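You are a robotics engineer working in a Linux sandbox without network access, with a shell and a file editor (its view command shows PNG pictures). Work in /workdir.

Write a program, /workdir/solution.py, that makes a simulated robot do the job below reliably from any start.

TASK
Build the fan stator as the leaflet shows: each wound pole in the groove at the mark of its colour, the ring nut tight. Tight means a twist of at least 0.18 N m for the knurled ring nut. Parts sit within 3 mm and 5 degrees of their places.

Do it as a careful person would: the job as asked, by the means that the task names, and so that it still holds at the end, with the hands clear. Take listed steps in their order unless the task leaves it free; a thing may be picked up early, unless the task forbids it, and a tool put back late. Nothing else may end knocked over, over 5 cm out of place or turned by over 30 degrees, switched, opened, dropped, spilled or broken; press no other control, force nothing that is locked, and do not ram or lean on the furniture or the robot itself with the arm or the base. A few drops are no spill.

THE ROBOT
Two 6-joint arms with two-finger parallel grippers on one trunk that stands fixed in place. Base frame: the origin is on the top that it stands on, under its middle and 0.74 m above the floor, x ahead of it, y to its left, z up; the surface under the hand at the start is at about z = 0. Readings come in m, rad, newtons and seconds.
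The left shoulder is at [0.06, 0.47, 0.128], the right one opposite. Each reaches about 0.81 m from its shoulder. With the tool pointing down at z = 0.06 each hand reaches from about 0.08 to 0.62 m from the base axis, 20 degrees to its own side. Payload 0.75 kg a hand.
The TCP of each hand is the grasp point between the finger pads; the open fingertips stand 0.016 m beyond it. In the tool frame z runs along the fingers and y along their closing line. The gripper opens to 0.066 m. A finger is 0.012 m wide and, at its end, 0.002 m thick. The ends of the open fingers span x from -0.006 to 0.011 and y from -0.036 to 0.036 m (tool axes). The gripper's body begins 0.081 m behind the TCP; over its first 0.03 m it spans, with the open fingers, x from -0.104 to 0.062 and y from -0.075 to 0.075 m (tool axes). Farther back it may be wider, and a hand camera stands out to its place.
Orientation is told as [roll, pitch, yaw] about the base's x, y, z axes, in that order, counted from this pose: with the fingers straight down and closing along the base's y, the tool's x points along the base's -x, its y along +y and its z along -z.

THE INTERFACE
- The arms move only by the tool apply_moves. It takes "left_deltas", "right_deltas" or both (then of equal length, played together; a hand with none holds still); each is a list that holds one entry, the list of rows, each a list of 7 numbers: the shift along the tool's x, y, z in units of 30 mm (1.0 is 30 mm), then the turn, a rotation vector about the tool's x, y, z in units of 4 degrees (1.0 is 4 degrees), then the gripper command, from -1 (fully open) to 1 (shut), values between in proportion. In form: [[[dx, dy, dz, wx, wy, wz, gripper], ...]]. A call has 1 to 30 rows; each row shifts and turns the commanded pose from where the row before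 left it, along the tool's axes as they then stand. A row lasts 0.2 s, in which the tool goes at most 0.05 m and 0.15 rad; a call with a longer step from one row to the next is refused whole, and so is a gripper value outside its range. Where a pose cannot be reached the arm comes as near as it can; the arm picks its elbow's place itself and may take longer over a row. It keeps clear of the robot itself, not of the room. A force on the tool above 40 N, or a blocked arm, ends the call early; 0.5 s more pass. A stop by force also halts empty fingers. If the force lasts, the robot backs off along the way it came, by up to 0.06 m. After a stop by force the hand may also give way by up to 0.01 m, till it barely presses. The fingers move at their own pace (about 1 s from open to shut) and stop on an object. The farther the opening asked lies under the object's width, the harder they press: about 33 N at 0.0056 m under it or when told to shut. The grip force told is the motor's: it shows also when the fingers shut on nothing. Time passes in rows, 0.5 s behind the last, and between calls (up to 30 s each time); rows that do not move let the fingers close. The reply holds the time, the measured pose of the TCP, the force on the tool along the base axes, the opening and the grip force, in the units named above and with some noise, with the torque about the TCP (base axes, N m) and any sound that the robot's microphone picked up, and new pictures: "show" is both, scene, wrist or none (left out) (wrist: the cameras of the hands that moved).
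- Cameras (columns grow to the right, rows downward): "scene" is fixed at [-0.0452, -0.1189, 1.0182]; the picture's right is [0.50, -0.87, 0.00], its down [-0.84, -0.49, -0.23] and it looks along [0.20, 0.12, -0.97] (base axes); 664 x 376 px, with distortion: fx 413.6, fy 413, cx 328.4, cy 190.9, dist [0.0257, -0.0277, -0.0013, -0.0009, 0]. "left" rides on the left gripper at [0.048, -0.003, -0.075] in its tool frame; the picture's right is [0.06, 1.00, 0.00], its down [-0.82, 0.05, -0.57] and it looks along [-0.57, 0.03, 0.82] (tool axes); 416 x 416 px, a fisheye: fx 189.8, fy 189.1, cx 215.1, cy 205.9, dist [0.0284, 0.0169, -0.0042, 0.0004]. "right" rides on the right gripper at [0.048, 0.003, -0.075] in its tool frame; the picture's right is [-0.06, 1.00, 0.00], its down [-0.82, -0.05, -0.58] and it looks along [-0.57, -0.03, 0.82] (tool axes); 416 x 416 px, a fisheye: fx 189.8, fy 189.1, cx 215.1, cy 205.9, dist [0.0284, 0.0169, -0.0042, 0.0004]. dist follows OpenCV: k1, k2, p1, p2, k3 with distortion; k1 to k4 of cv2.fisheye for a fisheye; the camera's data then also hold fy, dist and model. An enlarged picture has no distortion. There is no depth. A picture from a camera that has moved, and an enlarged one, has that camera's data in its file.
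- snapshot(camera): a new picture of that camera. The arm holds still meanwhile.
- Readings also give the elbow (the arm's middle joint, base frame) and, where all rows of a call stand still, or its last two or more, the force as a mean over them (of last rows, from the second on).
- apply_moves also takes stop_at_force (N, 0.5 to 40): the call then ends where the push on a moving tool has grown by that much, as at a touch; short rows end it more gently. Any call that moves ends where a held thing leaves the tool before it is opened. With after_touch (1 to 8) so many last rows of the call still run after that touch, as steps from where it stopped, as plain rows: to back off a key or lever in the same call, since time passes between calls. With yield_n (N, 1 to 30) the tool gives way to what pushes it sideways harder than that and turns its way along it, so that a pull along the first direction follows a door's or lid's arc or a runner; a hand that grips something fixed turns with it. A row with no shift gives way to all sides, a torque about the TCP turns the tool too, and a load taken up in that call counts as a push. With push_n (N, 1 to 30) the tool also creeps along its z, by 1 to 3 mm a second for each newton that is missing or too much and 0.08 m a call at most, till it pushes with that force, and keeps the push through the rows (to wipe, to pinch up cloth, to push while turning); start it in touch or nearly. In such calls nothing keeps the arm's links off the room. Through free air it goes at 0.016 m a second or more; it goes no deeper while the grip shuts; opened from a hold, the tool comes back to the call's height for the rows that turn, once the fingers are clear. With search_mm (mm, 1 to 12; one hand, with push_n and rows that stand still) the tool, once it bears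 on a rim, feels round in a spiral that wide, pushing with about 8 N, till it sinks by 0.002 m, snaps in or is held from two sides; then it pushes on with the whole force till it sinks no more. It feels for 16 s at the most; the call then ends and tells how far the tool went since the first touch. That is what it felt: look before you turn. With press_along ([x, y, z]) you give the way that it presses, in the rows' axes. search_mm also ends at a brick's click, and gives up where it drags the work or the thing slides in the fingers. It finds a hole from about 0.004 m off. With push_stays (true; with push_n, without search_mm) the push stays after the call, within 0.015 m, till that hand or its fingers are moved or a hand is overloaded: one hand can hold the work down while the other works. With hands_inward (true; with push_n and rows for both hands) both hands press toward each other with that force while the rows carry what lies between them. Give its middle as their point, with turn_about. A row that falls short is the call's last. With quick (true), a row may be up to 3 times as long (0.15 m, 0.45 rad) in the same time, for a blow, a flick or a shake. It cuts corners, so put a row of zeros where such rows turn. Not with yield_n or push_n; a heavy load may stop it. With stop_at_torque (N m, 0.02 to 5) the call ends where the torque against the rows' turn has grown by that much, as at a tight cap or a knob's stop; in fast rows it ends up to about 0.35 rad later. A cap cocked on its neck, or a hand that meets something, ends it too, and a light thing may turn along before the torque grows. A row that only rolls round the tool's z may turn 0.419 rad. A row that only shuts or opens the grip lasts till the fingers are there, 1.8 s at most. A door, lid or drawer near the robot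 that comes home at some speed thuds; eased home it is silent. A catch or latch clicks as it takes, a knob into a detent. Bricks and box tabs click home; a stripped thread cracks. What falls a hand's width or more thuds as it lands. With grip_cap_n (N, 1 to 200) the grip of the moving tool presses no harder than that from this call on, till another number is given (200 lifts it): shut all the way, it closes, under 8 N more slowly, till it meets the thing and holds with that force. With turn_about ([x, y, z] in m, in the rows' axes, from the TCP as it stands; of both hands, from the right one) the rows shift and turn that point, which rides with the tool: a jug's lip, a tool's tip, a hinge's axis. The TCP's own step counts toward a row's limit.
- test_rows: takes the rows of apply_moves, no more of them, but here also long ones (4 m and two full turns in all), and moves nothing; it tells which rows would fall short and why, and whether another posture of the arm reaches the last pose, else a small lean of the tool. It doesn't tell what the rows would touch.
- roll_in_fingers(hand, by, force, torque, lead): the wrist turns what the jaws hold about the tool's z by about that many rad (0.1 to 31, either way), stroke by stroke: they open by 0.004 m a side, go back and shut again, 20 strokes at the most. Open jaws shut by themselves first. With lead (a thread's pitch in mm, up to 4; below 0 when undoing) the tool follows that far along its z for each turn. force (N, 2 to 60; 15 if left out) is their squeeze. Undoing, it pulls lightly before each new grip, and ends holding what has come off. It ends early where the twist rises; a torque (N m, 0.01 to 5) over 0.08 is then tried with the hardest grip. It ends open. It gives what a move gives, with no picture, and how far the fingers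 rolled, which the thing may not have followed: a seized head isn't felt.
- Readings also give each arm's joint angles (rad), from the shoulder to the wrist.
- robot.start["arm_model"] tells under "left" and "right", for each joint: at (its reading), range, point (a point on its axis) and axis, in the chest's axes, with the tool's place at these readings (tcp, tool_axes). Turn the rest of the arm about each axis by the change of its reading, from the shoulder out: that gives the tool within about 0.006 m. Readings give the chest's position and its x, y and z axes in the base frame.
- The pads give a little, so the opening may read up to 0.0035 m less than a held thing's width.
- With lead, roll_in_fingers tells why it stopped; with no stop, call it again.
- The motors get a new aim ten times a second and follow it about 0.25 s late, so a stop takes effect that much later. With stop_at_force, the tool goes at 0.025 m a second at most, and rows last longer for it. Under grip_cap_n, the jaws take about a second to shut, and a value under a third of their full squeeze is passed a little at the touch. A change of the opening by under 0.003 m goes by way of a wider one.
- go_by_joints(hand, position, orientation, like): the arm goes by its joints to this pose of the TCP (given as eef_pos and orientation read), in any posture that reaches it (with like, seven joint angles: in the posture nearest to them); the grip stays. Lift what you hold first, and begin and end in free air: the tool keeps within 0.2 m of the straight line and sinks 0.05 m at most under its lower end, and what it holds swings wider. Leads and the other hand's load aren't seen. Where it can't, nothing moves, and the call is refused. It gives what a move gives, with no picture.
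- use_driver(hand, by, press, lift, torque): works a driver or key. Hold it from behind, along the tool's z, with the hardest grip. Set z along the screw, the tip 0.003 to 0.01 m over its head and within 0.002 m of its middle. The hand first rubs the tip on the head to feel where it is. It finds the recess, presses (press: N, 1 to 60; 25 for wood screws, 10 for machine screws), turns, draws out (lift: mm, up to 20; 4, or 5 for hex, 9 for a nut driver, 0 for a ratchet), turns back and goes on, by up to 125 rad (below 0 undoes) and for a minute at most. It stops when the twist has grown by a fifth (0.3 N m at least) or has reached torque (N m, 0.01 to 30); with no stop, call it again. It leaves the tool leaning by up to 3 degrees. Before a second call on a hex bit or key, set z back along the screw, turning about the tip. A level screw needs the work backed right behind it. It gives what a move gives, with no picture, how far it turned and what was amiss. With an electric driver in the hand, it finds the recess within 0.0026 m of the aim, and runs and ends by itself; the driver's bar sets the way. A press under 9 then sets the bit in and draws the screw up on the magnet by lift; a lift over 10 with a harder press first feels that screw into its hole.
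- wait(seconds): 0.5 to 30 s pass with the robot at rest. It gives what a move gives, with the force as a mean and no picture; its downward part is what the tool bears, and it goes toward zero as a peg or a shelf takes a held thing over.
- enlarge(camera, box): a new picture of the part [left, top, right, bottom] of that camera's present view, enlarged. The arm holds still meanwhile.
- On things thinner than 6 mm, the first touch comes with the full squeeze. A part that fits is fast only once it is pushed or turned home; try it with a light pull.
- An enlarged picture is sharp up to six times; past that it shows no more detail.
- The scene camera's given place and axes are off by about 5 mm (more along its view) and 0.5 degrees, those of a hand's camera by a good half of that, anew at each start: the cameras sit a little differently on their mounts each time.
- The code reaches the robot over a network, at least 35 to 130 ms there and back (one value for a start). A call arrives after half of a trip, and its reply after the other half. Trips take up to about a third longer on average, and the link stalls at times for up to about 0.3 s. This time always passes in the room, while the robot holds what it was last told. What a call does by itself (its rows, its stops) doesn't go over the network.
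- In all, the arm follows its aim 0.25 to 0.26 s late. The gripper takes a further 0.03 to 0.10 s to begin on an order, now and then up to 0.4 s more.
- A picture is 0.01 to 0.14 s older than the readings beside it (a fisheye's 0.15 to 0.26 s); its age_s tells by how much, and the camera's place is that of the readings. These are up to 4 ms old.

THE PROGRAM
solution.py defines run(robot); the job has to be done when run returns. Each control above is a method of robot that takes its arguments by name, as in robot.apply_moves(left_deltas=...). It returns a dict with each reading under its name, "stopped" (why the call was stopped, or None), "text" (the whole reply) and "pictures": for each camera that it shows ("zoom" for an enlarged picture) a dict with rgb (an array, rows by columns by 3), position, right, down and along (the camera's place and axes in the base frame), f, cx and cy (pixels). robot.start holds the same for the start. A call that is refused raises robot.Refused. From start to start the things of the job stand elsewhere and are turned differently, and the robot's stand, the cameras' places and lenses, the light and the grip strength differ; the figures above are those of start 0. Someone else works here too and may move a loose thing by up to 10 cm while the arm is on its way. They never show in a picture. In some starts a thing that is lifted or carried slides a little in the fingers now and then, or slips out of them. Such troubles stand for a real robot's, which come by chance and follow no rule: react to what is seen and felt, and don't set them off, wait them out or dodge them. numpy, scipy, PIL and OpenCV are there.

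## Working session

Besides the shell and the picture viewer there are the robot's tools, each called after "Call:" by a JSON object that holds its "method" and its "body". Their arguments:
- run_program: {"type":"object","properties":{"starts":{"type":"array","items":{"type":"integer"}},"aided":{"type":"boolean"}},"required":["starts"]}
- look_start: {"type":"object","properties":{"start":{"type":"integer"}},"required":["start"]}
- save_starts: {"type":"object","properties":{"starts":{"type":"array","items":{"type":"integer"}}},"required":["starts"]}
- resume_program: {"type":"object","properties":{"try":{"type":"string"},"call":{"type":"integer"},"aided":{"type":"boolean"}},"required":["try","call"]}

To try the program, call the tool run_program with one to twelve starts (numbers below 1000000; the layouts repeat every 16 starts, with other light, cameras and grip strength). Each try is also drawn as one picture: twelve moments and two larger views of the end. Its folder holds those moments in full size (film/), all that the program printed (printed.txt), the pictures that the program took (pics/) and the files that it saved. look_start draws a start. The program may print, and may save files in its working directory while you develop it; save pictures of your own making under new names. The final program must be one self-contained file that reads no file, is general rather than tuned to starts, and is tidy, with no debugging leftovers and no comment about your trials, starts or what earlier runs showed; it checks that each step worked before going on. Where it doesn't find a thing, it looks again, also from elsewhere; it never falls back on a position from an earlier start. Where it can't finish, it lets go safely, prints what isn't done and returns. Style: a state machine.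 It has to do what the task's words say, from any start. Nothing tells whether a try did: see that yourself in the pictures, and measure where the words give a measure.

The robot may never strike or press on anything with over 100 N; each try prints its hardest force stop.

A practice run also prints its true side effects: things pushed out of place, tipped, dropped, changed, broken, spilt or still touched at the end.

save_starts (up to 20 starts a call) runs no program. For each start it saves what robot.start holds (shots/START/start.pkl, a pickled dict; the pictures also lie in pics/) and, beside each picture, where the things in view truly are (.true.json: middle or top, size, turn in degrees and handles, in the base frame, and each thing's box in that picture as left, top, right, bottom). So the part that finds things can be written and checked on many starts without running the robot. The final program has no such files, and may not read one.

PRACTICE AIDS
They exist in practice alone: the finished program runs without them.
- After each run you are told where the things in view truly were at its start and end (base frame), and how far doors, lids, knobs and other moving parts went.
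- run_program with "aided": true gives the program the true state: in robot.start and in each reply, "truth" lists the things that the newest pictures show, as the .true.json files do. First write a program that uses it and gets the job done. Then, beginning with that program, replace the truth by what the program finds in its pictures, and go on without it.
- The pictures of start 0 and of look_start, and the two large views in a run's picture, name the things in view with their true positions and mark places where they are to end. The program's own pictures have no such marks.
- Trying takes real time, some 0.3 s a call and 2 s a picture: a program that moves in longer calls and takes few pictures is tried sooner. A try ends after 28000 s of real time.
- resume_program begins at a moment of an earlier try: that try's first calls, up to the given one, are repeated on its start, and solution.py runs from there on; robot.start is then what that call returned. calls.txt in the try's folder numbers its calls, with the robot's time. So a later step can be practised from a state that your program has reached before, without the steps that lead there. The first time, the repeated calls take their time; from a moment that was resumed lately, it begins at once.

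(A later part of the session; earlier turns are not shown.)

```bash
cd /workdir && wc -l src/m_job.py && sed -n 1,330p src/m_job.py
```

```text
633 src/m_job.py
# ---------------------------------------------------------------- the job

# Places that the survey looks at, from the middle of the bench and mirrored for the right side.
SURVEY_PLACES = [(0.10, 0.25), (-0.13, 0.20), (0.0, 0.40), (-0.1, 0.0), (0.22, 0.35), (-0.25, 0.3), (0.05, 0.1)]
# The last joint's angle at the start of a stroke on the nut, and the stroke's length (rad).
STROKE_START, STROKE = -2.7, 5.4
# Twists in N m. The nut gets an ample one, or else all that the pads can give before they slip.
TIGHT_TWIST, AMPLE_TWIST, WRIST_FRICTION = 0.18, 0.29, 0.05
# A nut that sinks below this height over its seat without being turned is upside down: the thread takes it one way only.
LOWEST_BEARING = 8 * MM
# A pole that shows more skew than this in its groove is straightened.
MOST_SKEW = 2.5 * DEG
# The tries that one part may take, and how many of them may go on raking it in.
MOST_TRIES, MOST_RAKING = 60, 45


class Job:
    """A state machine: each state is a method that returns the next state, or None at the end."""

    def __init__(self, robot):
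        self.robot, self.scene = robot, Eye(robot, "scene")
        self.arms = [Arm(robot, side) for side in ("left", "right")]
        self.bench = Bench(self.arms, shift(0.25 * X))
        self.lookout, self.planner = Lookout(self.bench), None
        self.chance = np.random.default_rng(0)
        self.busy = list(self.arms)
        self.move, self.resume = None, self.find_hub
        self.tries = self.fittings = self.searches = self.inspections = 0
        self.nut_heights, self.nut_twists = [], []
        self.hub_lost = False

    def step(self, state):
        try:
            return state()
        except (Halted, self.robot.Refused) as trouble:
            print("An arm was held up:", trouble)
            self.tries += 1
            return self.recover if self.tries < MOST_TRIES else self.give_up("the arms are held up again and again")

    # ------------------------------------------------------------ moves

    def reach(self, arm, frames, costs=0.0):
        """Takes the arm to the nearest of these tool frames that it can get to; returns whether there was one."""
        joints = arm.solve(np.array(frames))
        costs = np.where(arm.allows(joints), costs + np.abs(joints - arm.joints) @ (1, 1, 1, 0.4, 0.4, 0.25), np.inf)
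        order = np.argsort(costs)[:min(80, np.isfinite(costs).sum())]
        if len(order):
            order = order[self.bench.clearance(arm, joints[order], WIDEST, arm.load, floor=0.05) > 0.01]
        return any(self.travel(arm, joints[index]) for index in order[:3])

    def travel(self, arm, joints):
        way = arm.allows(joints, -0.06) and self.bench.route(arm, joints)
        if way:
            arm.follow(way)
        return bool(way)

    def park(self, arm):
        places = [tool_down(yaw * DEG, (0.34, arm.outward * y, 0.19)) for y in (0.42, 0.36) for yaw in range(-180, 180, 45)]
        parked = self.reach(arm, places, np.repeat([0, 1], 8))
        if parked and arm in self.busy:
            self.busy.remove(arm)
        return parked

    def take_turn(self, arm):
        """Clears the middle of the bench for this arm."""
        for other in self.busy[:]:
            if other is not arm and other in self.arms:
                self.park(other)
        if arm and arm not in self.busy:
            self.busy.append(arm)

    def overlook(self, arm, point, distance, whim=0.0):
        """Aims the hand's camera at the point from above; the whim makes it pick another side each time."""
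        leans = np.array([(0, 20), (0, 5), (0, 35), (0, -10), (20, 20), (-20, 20)])
        frames = arm.sightlines(point, distance, leans)
        self.take_turn(arm)
        arm.opening_asked = WIDEST
        slant = np.tile(norm(leans - leans[0]) / 30, len(frames) // len(leans))
        return self.reach(arm, frames, slant + whim * self.chance.random(len(frames)))

    def nearest_arm(self, point):
        return min(self.arms, key=lambda arm: norm(arm.shoulder - point))

    def withdraw(self, arm, opening):
        """Opens the fingers, draws them back from the part and raises the hand."""
        arm.let_go(opening)
        for frame in arm.stages(arm.tool)[1:3]:
            arm.glide(frame, 0.008, free=False)

    def sight_load(self, doubt=0.2 * MM, guided=None):
        """Measures how the part sits in the hand; returns whether it is there and held as it was taken."""
        arm = self.move.arm
        return self.move.grasp.width - arm.opening < 6 * MM and self.lookout.track_load(arm, doubt, guided)

    # ------------------------------------------------------------ getting to know the place

    def find_hub(self):
        right = self.arms[1]
        for arm in self.arms:
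            arm.synchronise()
        found = self.lookout.search_hub(self.scene)
        for attempt in range(4):
            if not found:
                self.bench.middle[1] = -0.1
                self.overlook(right, self.bench.hub[:3, 3] - 0.05 * Y * attempt, 0.33, attempt)
                found = self.lookout.search_hub(right) or self.lookout.search_hub(self.scene)
        if not found:
            return self.give_up("the hub stand was not found")
        self.bench.centre_on_hub()
        self.resume = self.clear_arms
        return self.clear_arms

    def clear_arms(self):
        for arm in self.arms[::-1] + self.arms[1:]:
            if arm in self.busy:
                self.park(arm)
        for arm in self.busy:
            print(f"The {arm.name} arm has no room to unfold and stays where it is.")
        self.arms = [arm for arm in self.arms if arm not in self.busy]
        self.resume = self.calibrate
        return self.calibrate if self.arms else self.give_up("no arm can move")

    def calibrate(self):
        calibration = Calibration(self.bench.arms, self.bench.hub)
        for arm in self.arms:
            self.take_turn(arm)
            leans = np.array(list(itertools.product((-20, 0, 20), (-5, 15, 35))))
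            visited, count, tips_found = [], 0, False
            while count < 6 and len(visited) < 12:
                frames = arm.sightlines(apply(self.bench.hub, DISC_TOP * Z), 0.24 if count else 0.27, leans)
                apart = [norm((arm.solve(frames) - joints) * (2, 2, 2, 1, 1, 0.5)) for joints in visited]
                if not self.reach(arm, frames, -6 * np.min(apart, 0) if visited else 0):
                    break
                visited.append(arm.joints)
                seen = self.lookout.sight_hub(arm)
                if seen is not None:
                    calibration.add(arm, seen)
                    self.bench.hub = calibration.hub
                    count += 1
                if count >= 4:
                    self.bench.paint(arm.snapshot())
                    tips_found = arm.find_fingertips() if count == 6 or not tips_found else True
            if count < 3:
                return self.give_up(f"the {arm.name} camera could not be calibrated")
        self.bench.centre_on_hub()
        self.bench.outline_leaflet()
        self.planner, self.resume = Planner(self.bench, self.arms), self.survey
        return self.survey

    def survey(self):
        for number, (x, y) in enumerate(SURVEY_PLACES):
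            for side in (-1, 1) if number % 2 == 0 else (1, -1):
                point = self.bench.middle + (x, side * y, 0)
                arm = self.nearest_arm(point)
                wanted = self.lookout.missing() or (number < 2 and not self.searches)
                if wanted and self.overlook(arm, point, 0.3, self.searches):
                    self.lookout.look(arm)
        self.bench.outline_leaflet()
        self.bench.outline_flats()
        self.searches += 1
        self.resume = self.choose
        return self.choose

    def refind_hub(self):
        """Looks from several sides for a hub stand that is no longer where it was."""
        self.tries += 1
        for whim in range(4):
            if whim == 1:
                self.take_turn(None)
                self.lookout.search_hub(self.scene)
            arm = self.nearest_arm(self.bench.hub[:3, 3])
            if self.overlook(arm, self.bench.hub[:3, 3], 0.28, whim) and self.lookout.spot_hub(arm):
                self.hub_lost = False
                self.lookout.look(arm)
                return self.choose
        return self.give_up("the hub stand is no longer to be found")

    # ------------------------------------------------------------ fetching a part

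    def choose(self):
        if self.hub_lost:
            return self.refind_hub
        parts = self.bench.parts
        seated = collections.Counter(part.kind for part in parts if part.seat is not None)
        kind = next((kind for kind in LEAFLET_STEPS if seated[kind] < LEAFLET_STEPS.count(kind)), None)
        if kind is None:
            return self.inspect if self.nut_done else self.visit_nut
        if kind == COPPER and not self.inspections:
            return self.inspect
        self.tries += 1
        loose = [part for part in parts if part.kind == kind and part.seat is None]
        if self.tries > MOST_TRIES:
            return self.give_up(f"a {NAMES[kind]} could not be " + ("brought to the hub" if loose else "found"))
        if not loose:
            self.tries += 6
            return self.survey
        if kind == BRASS and (np.array(self.misfit(loose[0], shift(NUT_SEAT * Z))) < (4 * MM, 20 * MM, 6 * DEG)).all():
            loose[0].seat = inverse(self.bench.hub) @ loose[0].frame
            return self.visit_nut
        self.fittings, self.nut_heights = 0, []
        self.move = self.planner.next_move(loose) or self.tries < MOST_RAKING - 3 and self.planner.raking_move(loose)
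        if self.move:
            return self.approach
        self.tries += 6
        for part in loose:
            arm = self.nearest_arm(part.middle)
            if self.overlook(arm, part.middle, 0.2, 1.5):
                self.lookout.check_on(arm, part)
        loose = [part for part in loose if part in parts]
        self.move = loose and (self.planner.next_move(loose) or self.planner.clearing_move(loose))
        return self.approach if self.move else self.survey

    def approach(self):
        _, arm, part, grasp, _, _ = self.move
        self.take_turn(arm)
        arm.opening_asked = grasp.opening
        planned = part.frame @ grasp.frame
        if not self.travel(arm, arm.solve(arm.stages(planned)[2])):
            self.planner.failed.append((arm, planned))
            return self.choose
        self.lookout.check_on(arm, part)
        if part not in self.bench.parts:
            return self.choose
        if part.shape is not POLE:
            part.frame = spun_like(part.frame, planned @ inverse(grasp.frame))
        moved = difference(part.frame @ grasp.frame, planned)
        unchanged = norm(moved[:3]) < 18 * MM and norm(moved[3:]) < 12 * DEG
        return self.grasp if unchanged and self.planner.allows(arm, part, part.frame, grasp) else self.choose

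    def grasp(self):
        _, arm, part, grasp, _, _ = self.move
        arm.glide(arm.stages(part.frame @ grasp.frame)[1])
        planned = part.frame @ grasp.frame
        if not self.lookout.track(arm, part) or norm(difference(part.frame @ grasp.frame, planned)[:3]) > 9 * MM:
            arm.glide(arm.stages(planned)[2])
            return self.choose
        arm.close_in(part.frame @ grasp.frame)
        arm.grip(0, grip_cap_n=200)
        if grasp.rough and arm.opening > 6 * MM:
            self.move = self.move._replace(grasp=grasp._replace(width=arm.opening))
        elif not -4.5 * MM < arm.opening - grasp.width < 3 * MM:
            self.planner.failed.append((arm, planned))
            self.withdraw(arm, grasp.opening)
            return self.choose
        arm.take(part, centred(inverse(arm.tool) @ part.frame, grasp))
        arm.glide(arm.stages(arm.tool)[3], 0.008)
        if not self.sight_load(1.5 * MM):
            self.planner.failed.append((arm, planned))
            return self.put_aside
        return self.carry if self.move.seat is not None else self.set_down if self.move.stand is not None else self.rake

    def rake(self):
        """Draws in, with the held ring, a part that no hand reaches; puts the ring down when none is left."""
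        arm, ring = self.move.arm, self.move.part
        for part in self.planner.out_of_reach():
            stroke = self.planner.stroke(arm, part, ring.hold)
            if self.tries < MOST_RAKING and stroke is not None and self.travel(arm, stroke[0]):
                self.tries += 1
                in_sight = self.lookout.revisit(arm, part) and self.lookout.track(arm, part)
                stroke = self.planner.stroke(arm, part, ring.hold) if in_sight else None
                if stroke is not None:
                    arm.sweep(stroke[1:])
                self.lookout.check_on(arm, part)
                return self.rake if self.sight_load() else self.put_aside
        return self.put_aside

    def lose(self):
        """Looks for a part that has slipped out of the fingers."""
        _, arm, part, grasp, _, _ = self.move
        print(f"The {part.name} has slipped out of the fingers.")
        self.bench.parts.remove(part)
        arm.let_go(grasp.opening)
        arm.rise_to(0.11)
        arm.grip(WIDEST)
        if self.move.seat is not None and self.misfit(part, self.move.seat)[0] < 15 * MM:
            self.bench.parts.append(part)
            return self.check_seat
        self.lookout.look(arm)
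        for point in (part.middle, self.bench.middle):
            if self.lookout.missing() and self.overlook(arm, point * (1, 1, 0), 0.26):
                self.lookout.look(arm)
        return self.choose

    def put_aside(self):
        """Lifts a part that can't go where it was meant to, and finds a stand for it."""
        arm, part = self.move.arm, self.move.part
        if arm.opening < 1 * MM:
            return self.lose
        self.tries += 1
        arm.rise_to(arm.tool[2, 3] + SHAFT_TOP + 5 * MM - apply(part.frame, part.shape.corners)[:, 2].min())
        self.sight_load()
        stand = self.planner.any_stand(arm, part, self.move.grasp._replace(frame=inverse(part.hold)))
        if stand is None or self.tries > MOST_TRIES:
            return self.give_up(f"the {part.name} could not be put down")
        self.move = self.move._replace(stand=stand, seat=None)
        return self.set_down

    def set_down(self):
        _, arm, part, grasp, stand, _ = self.move
        if not self.travel(arm, arm.solve(arm.stages(stand @ inverse(part.hold))[3])):
            self.planner.failed.append((arm, stand @ inverse(part.hold)))
            return self.put_aside
        if not self.sight_load() and arm.opening < 1 * MM:
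            return self.lose
        self.lookout.look(arm, 0.25)
        if self.bench.gap(apply(stand, part.shape.corners), part).min() < 4 * MM:
            return self.put_aside
        arm.glide(shift(8 * MM * Z) @ stand @ inverse(part.hold))
        arm.press(3)
        self.withdraw(arm, min(grasp.opening, grasp.width + 12 * MM))
        self.lookout.check_on(arm, part)
        return self.choose

    # ------------------------------------------------------------ fitting a part to the hub

    def aim(self, height):
        """The tool's frame that puts the held part this far above its seat."""
        part = self.move.part
        play = 0.5 * MM * X * (part.shape is POLE)
        return self.bench.hub @ self.move.seat @ shift(play + height * Z) @ inverse(part.hold)

    def misfit(self, part, seat):
        """How far a part's inner end lies beside its seat, how far above it, and by what angle it is off."""
        frame = inverse(self.bench.hub @ seat) @ part.frame
        if part.shape is not POLE:
            return norm(frame[:2, 3]), frame[2, 3], np.arccos(min(frame[2, 2], 1))
        off = apply(frame, DOVETAIL) - DOVETAIL
        return norm(off[:2] - (0.4 * MM, 0)), off[2], norm(turn_vector(frame[:3, :3]))

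    def measure(self):
```

```bash
cd /workdir && sed -n 330,633p src/m_job.py
```

```text
    def measure(self):
        """Measures hub and held part from one place; returns whether both are as the move needs them."""
        _, arm, part, _, _, seat = self.move
        self.hub_lost = not self.lookout.spot_hub(arm)
        height = self.misfit(part, seat)[1]
        guided = self.bench.hub @ seat @ shift(height * Z) if height < FIRST_TOUCH[part.shape] - 5 * MM else None
        return not self.hub_lost and self.sight_load(guided=guided)

    def carry(self):
        arm, part = self.move.arm, self.move.part
        height = LET_GO[part.shape] + LIFT
        if part.shape is NUT:
            ahead = arm.solve(self.aim(height))[5] * arm.signs[5] - STROKE_START
            self.move = self.move._replace(seat=self.move.seat @ pose(turn(Z * np.nan_to_num(ahead))))
        return self.align if self.travel(arm, arm.solve(self.aim(height))) and self.measure() else self.put_aside

    def align(self):
        """Brings the part over its seat, till the pictures show it there."""
        arm, part = self.move.arm, self.move.part
        self.fittings += 1
        height = LINE_UP[part.shape]
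        if self.fittings > 4 or not arm.allows(arm.solve(np.array([self.aim(height), self.aim(0)])), -0.06).all():
            return self.put_aside
        if norm((self.aim(height) - arm.tool)[:2, 3]) > 6 * MM:
            arm.rise_to(self.aim(LET_GO[part.shape] + LIFT)[2, 3])
            arm.glide(self.aim(LET_GO[part.shape] + LIFT))
        arm.glide(self.aim(height), 0.008)
        for _ in range(4):
            if not self.measure():
                return self.put_aside
            beside, _, angle = self.misfit(part, self.move.seat)
            if beside < 1.2 * MM and angle < 2 * DEG:
                break
            arm.land(self.aim(height), 0.8 * MM)
        return self.lower

    def lower(self):
        """Lets the part down till it bears, feels for the opening if need be, and measures how deep it went."""
        arm, part = self.move.arm, self.move.part
        touch, deep = FIRST_TOUCH[part.shape], LET_GO[part.shape] + 2.5 * MM
        arm.glide(self.aim(touch + 2.5 * MM), 0.004)
        arm.press(3.5, rows=6 if part.shape is RING else 14)
        for pushes_left in range(3, -1, -1):
            if not self.measure():
                return self.put_aside
            beside, height, angle = self.misfit(part, self.move.seat)
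            if part.shape is NUT and height < LOWEST_BEARING:
                return self.lift_off
            if height < deep and beside < 1.8 * MM and angle < (3 if part.shape is NUT else 7) * DEG:
                return self.start_nut if part.shape is NUT else self.release
            if part.shape is NUT or beside > 3.5 * MM or angle > 7 * DEG or not pushes_left:
                break
            if height > touch - 3.5 * MM:
                if pushes_left < 3:
                    break
                arm.press(4, rows=3, search_mm=3)
            elif part.shape is RING:
                arm.glide(shift((LET_GO[RING] - height) * Z) @ arm.tool, 0.004, free=False)
            else:
                arm.press(8 - pushes_left, rows=12)
        arm.rise_to(arm.tool[2, 3] + LINE_UP[part.shape] - height)
        return self.align

    def release(self):
        self.withdraw(self.move.arm, min(self.move.grasp.width + 10 * MM, WIDEST))
        return self.check_seat

    def check_seat(self):
        """Looks, from several sides if need be, whether the part that was let go is on its seat."""
        _, arm, part, _, _, seat = self.move
        height = self.seat_height(arm, part, seat)
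        if height is not None and (height < 3.5 * MM or part.shape is NUT):
            part.seat = seat @ shift(height * Z * (part.shape is NUT))
            part.frame = self.bench.hub @ part.seat
            self.tries *= part.shape is NUT
        else:
            part.seat = None
            self.lookout.check_on(arm, part)
        return self.choose

    def seat_height(self, arm, part, seat):
        for whim in range(3):
            if whim and not self.overlook(arm, apply(self.bench.hub @ seat, part.shape.centre), 0.16, whim):
                continue
            if self.lookout.spot_hub(arm):
                height = self.lookout.height_over(arm, part, seat)
                if height is not None:
                    return height
        return None

    # ------------------------------------------------------------ screwing the nut down

    @property
    def nut(self):
        return next(part for part in self.bench.parts if part.kind == BRASS)

    @property
    def nut_done(self):
        """Whether the nut has an ample twist, a good one after two goes, or has had all its goes."""
        goes, twist = len(self.nut_twists), max(self.nut_twists, default=0)
        return twist > AMPLE_TWIST or goes > 1 and twist > TIGHT_TWIST + 0.03 or goes > 4

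    def lift_off(self):
        """Takes back, with a light pull, a nut that the thread has not caught."""
        arm, nut = self.move.arm, self.nut
        print("The thread has not caught the ring nut.")
        side = turned_over(NUT) if self.misfit(nut, self.move.seat)[1] < LOWEST_BEARING else np.eye(4)
        arm.grip(0, grip_cap_n=6)
        arm.take(nut, inverse(arm.tool) @ nut.frame @ side)
        arm.rise_to(arm.tool[2, 3] + 15 * MM)
        arm.grip(0, grip_cap_n=200)
        return self.put_aside

    def start_nut(self):
        """Turns the nut onto the thread before it is let go for the first time."""
        arm, nut = self.move.arm, self.move.part
        arm.grip(0, grip_cap_n=12)
        arm.roll(STROKE_START + STROKE - arm.rolled, 0.3, push_n=3)
        arm.let_go(42 * MM)
        nut.seat = inverse(self.bench.hub) @ nut.frame
        return self.screw

    def visit_nut(self):
        """Comes back to a nut that is on the shaft but not yet tight."""
        arm = self.nearest_arm(self.nut.middle)
        self.move = Move(0, arm, self.nut, self.planner.grasps[NUT][0], None, shift(NUT_SEAT * Z))
        self.tries += 1
        if self.tries > MOST_TRIES:
            return self.give_up("the ring nut could not be screwed down")
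        self.take_turn(arm)
        arm.opening_asked = 42 * MM
        if not self.travel(arm, arm.solve(shift(HOVER * Z) @ self.over_nut())):
            raise Halted("there is no way to the nut")
        if self.nut_height() is None:
            return self.check_seat
        arm.glide(self.over_nut(), 0.008, free=False)
        return self.screw

    def nut_height(self):
        arm = self.move.arm
        return self.lookout.height_over(arm, self.nut, self.move.seat) if self.lookout.spot_hub(arm) else None

    def over_nut(self, roll=STROKE_START):
        """The tool's frame at this roll of the last joint, about on the nut's axis; the fingertips clear the ring."""
        arm, foot = self.move.arm, self.nut.frame[:3, 3]
        height = max(foot[2] + 2.5 * MM, apply(self.bench.hub, NUT_SEAT * Z)[2] + 3.5 * MM) - foot[2]
        upright = pose(self.bench.hub[:3, :3], foot) @ tool_down(0, height * Z)
        offset = shift(arm.tips * (0.65, 1, 0))
        ahead = arm.solve(upright @ offset)[5] * arm.signs[5] - roll
        return upright @ pose(turn(-Z * ahead)) @ offset

    def off_nut(self):
        """How far the fingers have got beside the nut."""
        arm = self.move.arm
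        return norm((self.over_nut(arm.rolled) - arm.tool)[:2, 3])

    def screw(self):
        """One stroke: back with open fingers, a look at the nut, and forward under a moderate grip."""
        arm, heights = self.move.arm, self.nut_heights
        arm.let_go(42 * MM)
        if self.off_nut() > 4 * MM:
            arm.glide(self.over_nut(arm.rolled), 0.005, free=False)
        arm.roll(STROKE_START - arm.rolled, 0.41, rest=2)
        height = self.nut_height()
        if height is None:
            return self.release
        if len(heights) > 30:
            return self.give_up("the ring nut does not go down")
        heights.append(height)
        self.nut.seat = inverse(self.bench.hub) @ self.nut.frame
        arm.close_in(self.over_nut())
        if len(heights) > 5 and (max(heights[-6:]) < 2.5 * MM or min(heights[-6:]) > 9.5 * MM):
            return self.lift_off
        arm.grip(0, grip_cap_n=18)
        if abs(arm.opening - 27 * MM) > 3 * MM:
            return self.release
        if abs(apply(inverse(arm.tool), self.nut.middle)[0]) > 5.5 * MM:
            return self.screw
        if height > 10 * MM:
            arm.roll(STROKE, 0.3, push_n=3)
            return self.screw
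        if height > 3 * MM:
            return self.tighten if arm.roll(STROKE, 0.19, stop_at_torque=0.12) else self.screw
        return self.tighten if arm.roll(STROKE - 1, 0.1, stop_at_torque=0.12) else self.screw

    def tighten(self):
        """Grips afresh and hard, and turns in small steps till the wrist feels the twist or the pads slip."""
        arm, twist = self.move.arm, 0.0
        if arm.rolled > STROKE_START + STROKE - 0.9:
            return self.screw
        arm.let_go(36 * MM)
        arm.close_in(self.over_nut(arm.rolled))
        arm.grip(0, grip_cap_n=200)
        width = arm.opening
        for _ in range(18):
            arm.roll(0.03, 0.05)
            if arm.opening < width - 0.6 * MM:
                break
            twist = max(twist, arm.torque[2] - WRIST_FRICTION)
            if twist > AMPLE_TWIST:
                break
        else:
            arm.roll(0.4, 0.05, stop_at_torque=AMPLE_TWIST)
        arm.synchronise()
        if twist > 0.12:
            self.nut_twists.append(twist)
            self.nut_heights = []
        if not self.nut_done:
            return self.screw
        self.withdraw(arm, 42 * MM)
        self.nut.seat = shift(NUT_SEAT * Z)
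        return self.inspect

    # ------------------------------------------------------------ ends

    def inspect(self):
        """Looks over all that is on the hub, before the ring goes on and at the end."""
        arm, fitted = self.move.arm, [part for part in self.bench.parts if part.seat is not None]
        self.inspections += 1
        misfits = {}
        for whim in range(3):
            doubtful = [part for part in fitted if part not in misfits or misfits[part][0] > 3 * MM]
            if doubtful and self.overlook(arm, apply(self.bench.hub, HUB_TOP * Z), 0.17, whim) and self.lookout.spot_hub(arm):
                misfits.update(self.lookout.seatings(arm, doubtful))
        twists = {part: twist for part, (height, twist) in misfits.items() if part.shape is POLE and height < 4 * MM}
        for part, twist in twists.items():
            if abs(twist) > MOST_SKEW and self.inspections < 9:
                move = self.planner.direct(part, part.frame, [[part.seat]])[0]
                if move:
                    untwist = nudged(np.eye(4), np.r_[0, 0, 0, -twist * Z], DOVETAIL)
                    self.move = move._replace(grasp=move.grasp._replace(frame=untwist @ move.grasp.frame))
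                    return self.straighten
        if not self.nut_done:
            for part in fitted:
                if part not in twists and len(twists) > 5:
                    part.seat = None
            return self.choose
        faults = [part for part in fitted if part not in misfits or misfits[part][0] > 4 * MM or abs(misfits[part][1]) > 5 * DEG]
        self.park(arm)
        for part in faults:
            print(f"Not done: a {part.name} does not show square on its seat.")
        if max(self.nut_twists) < TIGHT_TWIST:
            print(f"Not done: the fingers slip on the ring nut at {max(self.nut_twists):.2f} N m.")
        elif not faults:
            print(f"The stator is built, and the ring nut is tight with {max(self.nut_twists):.2f} N m.")
        return None

    def straighten(self):
        """Squares a pole that is twisted in its groove, by closing the fingers on it where it should be."""
        _, arm, part, grasp, _, _ = self.move
        self.take_turn(arm)
        arm.opening_asked = grasp.opening
        if self.travel(arm, arm.solve(arm.stages(part.frame @ grasp.frame)[2])) and self.lookout.track(arm, part):
            arm.glide(arm.stages(part.frame @ grasp.frame)[1])
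            for _ in range(7):
                if not self.lookout.track(arm, part):
                    break
                off = (inverse(arm.tool) @ part.frame @ grasp.frame)[:3, 3]
                if abs(off[1]) < 0.5 * MM and norm(off) < 2.5 * MM:
                    arm.grip(0, grip_cap_n=20)
                    break
                arm.glide(part.frame @ grasp.frame, 0.005, free=False)
            self.withdraw(arm, grasp.opening)
        return self.inspect

    def recover(self):
        """Notes what was being tried, and gets the hands back into free air after a stop."""
        if self.move:
            _, arm, part, grasp, stand, _ = self.move
            self.planner.failed.append((arm, (stand if arm.load and stand is not None else part.frame) @ grasp.frame))
        for arm in self.busy:
            if arm.load:
                return self.put_aside
            if arm in self.arms and arm.tool[2, 3] < 0.1:
                if arm.opening_asked < arm.opening:
                    arm.let_go(min(arm.opening + 10 * MM, WIDEST))
                arm.rise_to(0.1)
        return self.resume

    def give_up(self, reason):
        """Lets go of what is held, clears the hands away and tells what is left to do."""
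        for arm in self.arms:
            with contextlib.suppress(Halted, self.robot.Refused):
                if arm.load:
                    points = apply(arm.load.hold, arm.load.shape.corners)
                    for _ in range(4):
                        room = self.bench.clearance(arm, arm.joints[None], arm.opening, arm.load, points)[0]
                        arm.glide(shift(-max(room, 0) * Z) @ arm.tool, 0.008, free=False)
                    arm.press(3, rows=14)
                if arm.tool[2, 3] < 0.1 or arm.load:
                    arm.let_go(min(arm.opening + 12 * MM, WIDEST))
                    arm.rise_to(arm.tool[2, 3] + 0.06)
                self.park(arm)
        left = collections.Counter(NAMES[kind] for kind in LEAFLET_STEPS)
        left.subtract(part.name for part in self.bench.parts if part.seat is not None)
        print(f"Not done, because {reason}. Still to fit:", ", ".join(left.elements()) or "nothing", "- the nut is not tight.")
        return None


def run(robot):
    job = Job(robot)
    state = job.find_hub
    while state:
        state = job.step(state)
```

```bash
cd /workdir && ls runs/069_start104/pics | grep png | awk -F_ '{print $1}' | sort -u | tail -3; ls runs/069_start104/pics | grep png | tail -130 | tr '\n' ' '; cat dev/mont.py; cat dev/stub.py
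```

```text
900
901
902
564_zoom.png 568_zoom.png 569_zoom.png 571_zoom.png 572_zoom.png 574_zoom.png 575_zoom.png 576_zoom.png 577_right.png 580_zoom.png 581_left.png 583_zoom.png 589_zoom.png 591_zoom.png 592_left.png 599_zoom.png 600_left.png 602_zoom.png 603_left.png 605_zoom.png 609_zoom.png 611_zoom.png 612_zoom.png 614_zoom.png 615_zoom.png 620_zoom.png 621_zoom.png 623_zoom.png 624_zoom.png 628_zoom.png 629_zoom.png 634_zoom.png 636_zoom.png 637_left.png 644_zoom.png 645_left.png 648_zoom.png 649_left.png 651_zoom.png 655_zoom.png 657_zoom.png 658_left.png 665_zoom.png 666_left.png 668_zoom.png 669_left.png 671_zoom.png 676_zoom.png 678_zoom.png 679_left.png 686_zoom.png 687_left.png 689_zoom.png 690_left.png 692_zoom.png 696_zoom.png 702_left.png 703_zoom.png 705_zoom.png 706_left.png 708_zoom.png 713_zoom.png 715_zoom.png 716_zoom.png 718_zoom.png 719_zoom.png 723_zoom.png 724_zoom.png 728_zoom.png 729_zoom.png 734_zoom.png 736_zoom.png 737_left.png 744_zoom.png 745_left.png 748_zoom.png 749_left.png 751_zoom.png 756_zoom.png 758_zoom.png 759_left.png 766_zoom.png 767_left.png 768_zoom.png 770_zoom.png 771_left.png 773_zoom.png 777_zoom.png 780_zoom.png 781_left.png 788_zoom.png 789_left.png 791_zoom.png 792_left.png 794_zoom.png 798_zoom.png 800_zoom.png 801_zoom.png 803_zoom.png 804_zoom.png 807_zoom.png 808_zoom.png 812_zoom.png 813_zoom.png 819_zoom.png 820_zoom.png 828_zoom.png 829_zoom.png 835_zoom.png 836_zoom.png 842_zoom.png 843_zoom.png 851_zoom.png 852_zoom.png 860_zoom.png 861_zoom.png 869_zoom.png 870_zoom.png 891_zoom.png 892_zoom.png 893_zoom.png 894_zoom.png 895_zoom.png 896_zoom.png 897_zoom.png 898_zoom.png 899_zoom.png 900_zoom.png 901_zoom.png 902_zoom.png import sys, cv2, numpy as np, glob, os
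def mont(ims, cols, out='/tmp/m.png', size=None, names=None):
    if size: ims = [cv2.resize(i, (int(i.shape[1] * size / i.shape[0]), size), interpolation=cv2.INTER_AREA if size < i.shape[0] else cv2.INTER_CUBIC) for i in ims]
    H = max(i.shape[0] for i in ims); W = max(i.shape[1] for i in ims); rows = -(-len(ims) // cols)
    M = np.zeros((H * rows, W * cols, 3), np.uint8)
    for k, i in enumerate(ims):
        y, x = k // cols * H, k % cols * W; M[y:y + i.shape[0], x:x + i.shape[1]] = i
        if names: cv2.putText(M, str(names[k]), (x + 3, y + 14), 0, 0.45, (255, 0, 255), 1)
    cv2.imwrite(out, M)
if __name__ == '__main__':
    fs = sys.argv[3:]
    mont([cv2.imread(f) for f in fs], int(sys.argv[1]), size=int(sys.argv[2]) or None, names=[os.path.basename(f)[:-4] for f in fs])
import sys; sys.path.insert(0, '/workdir/dev')
import drive
drive.DATA = False
def run(robot): drive.run(robot)
```

```bash
cd /workdir/runs/069_start104/pics && python /workdir/dev/mont.py 8 200 $(ls *_zoom.png | awk -F_ '$1>=599 && $1<=843' | sort -n | head -72)
```

```text
(no output)
```

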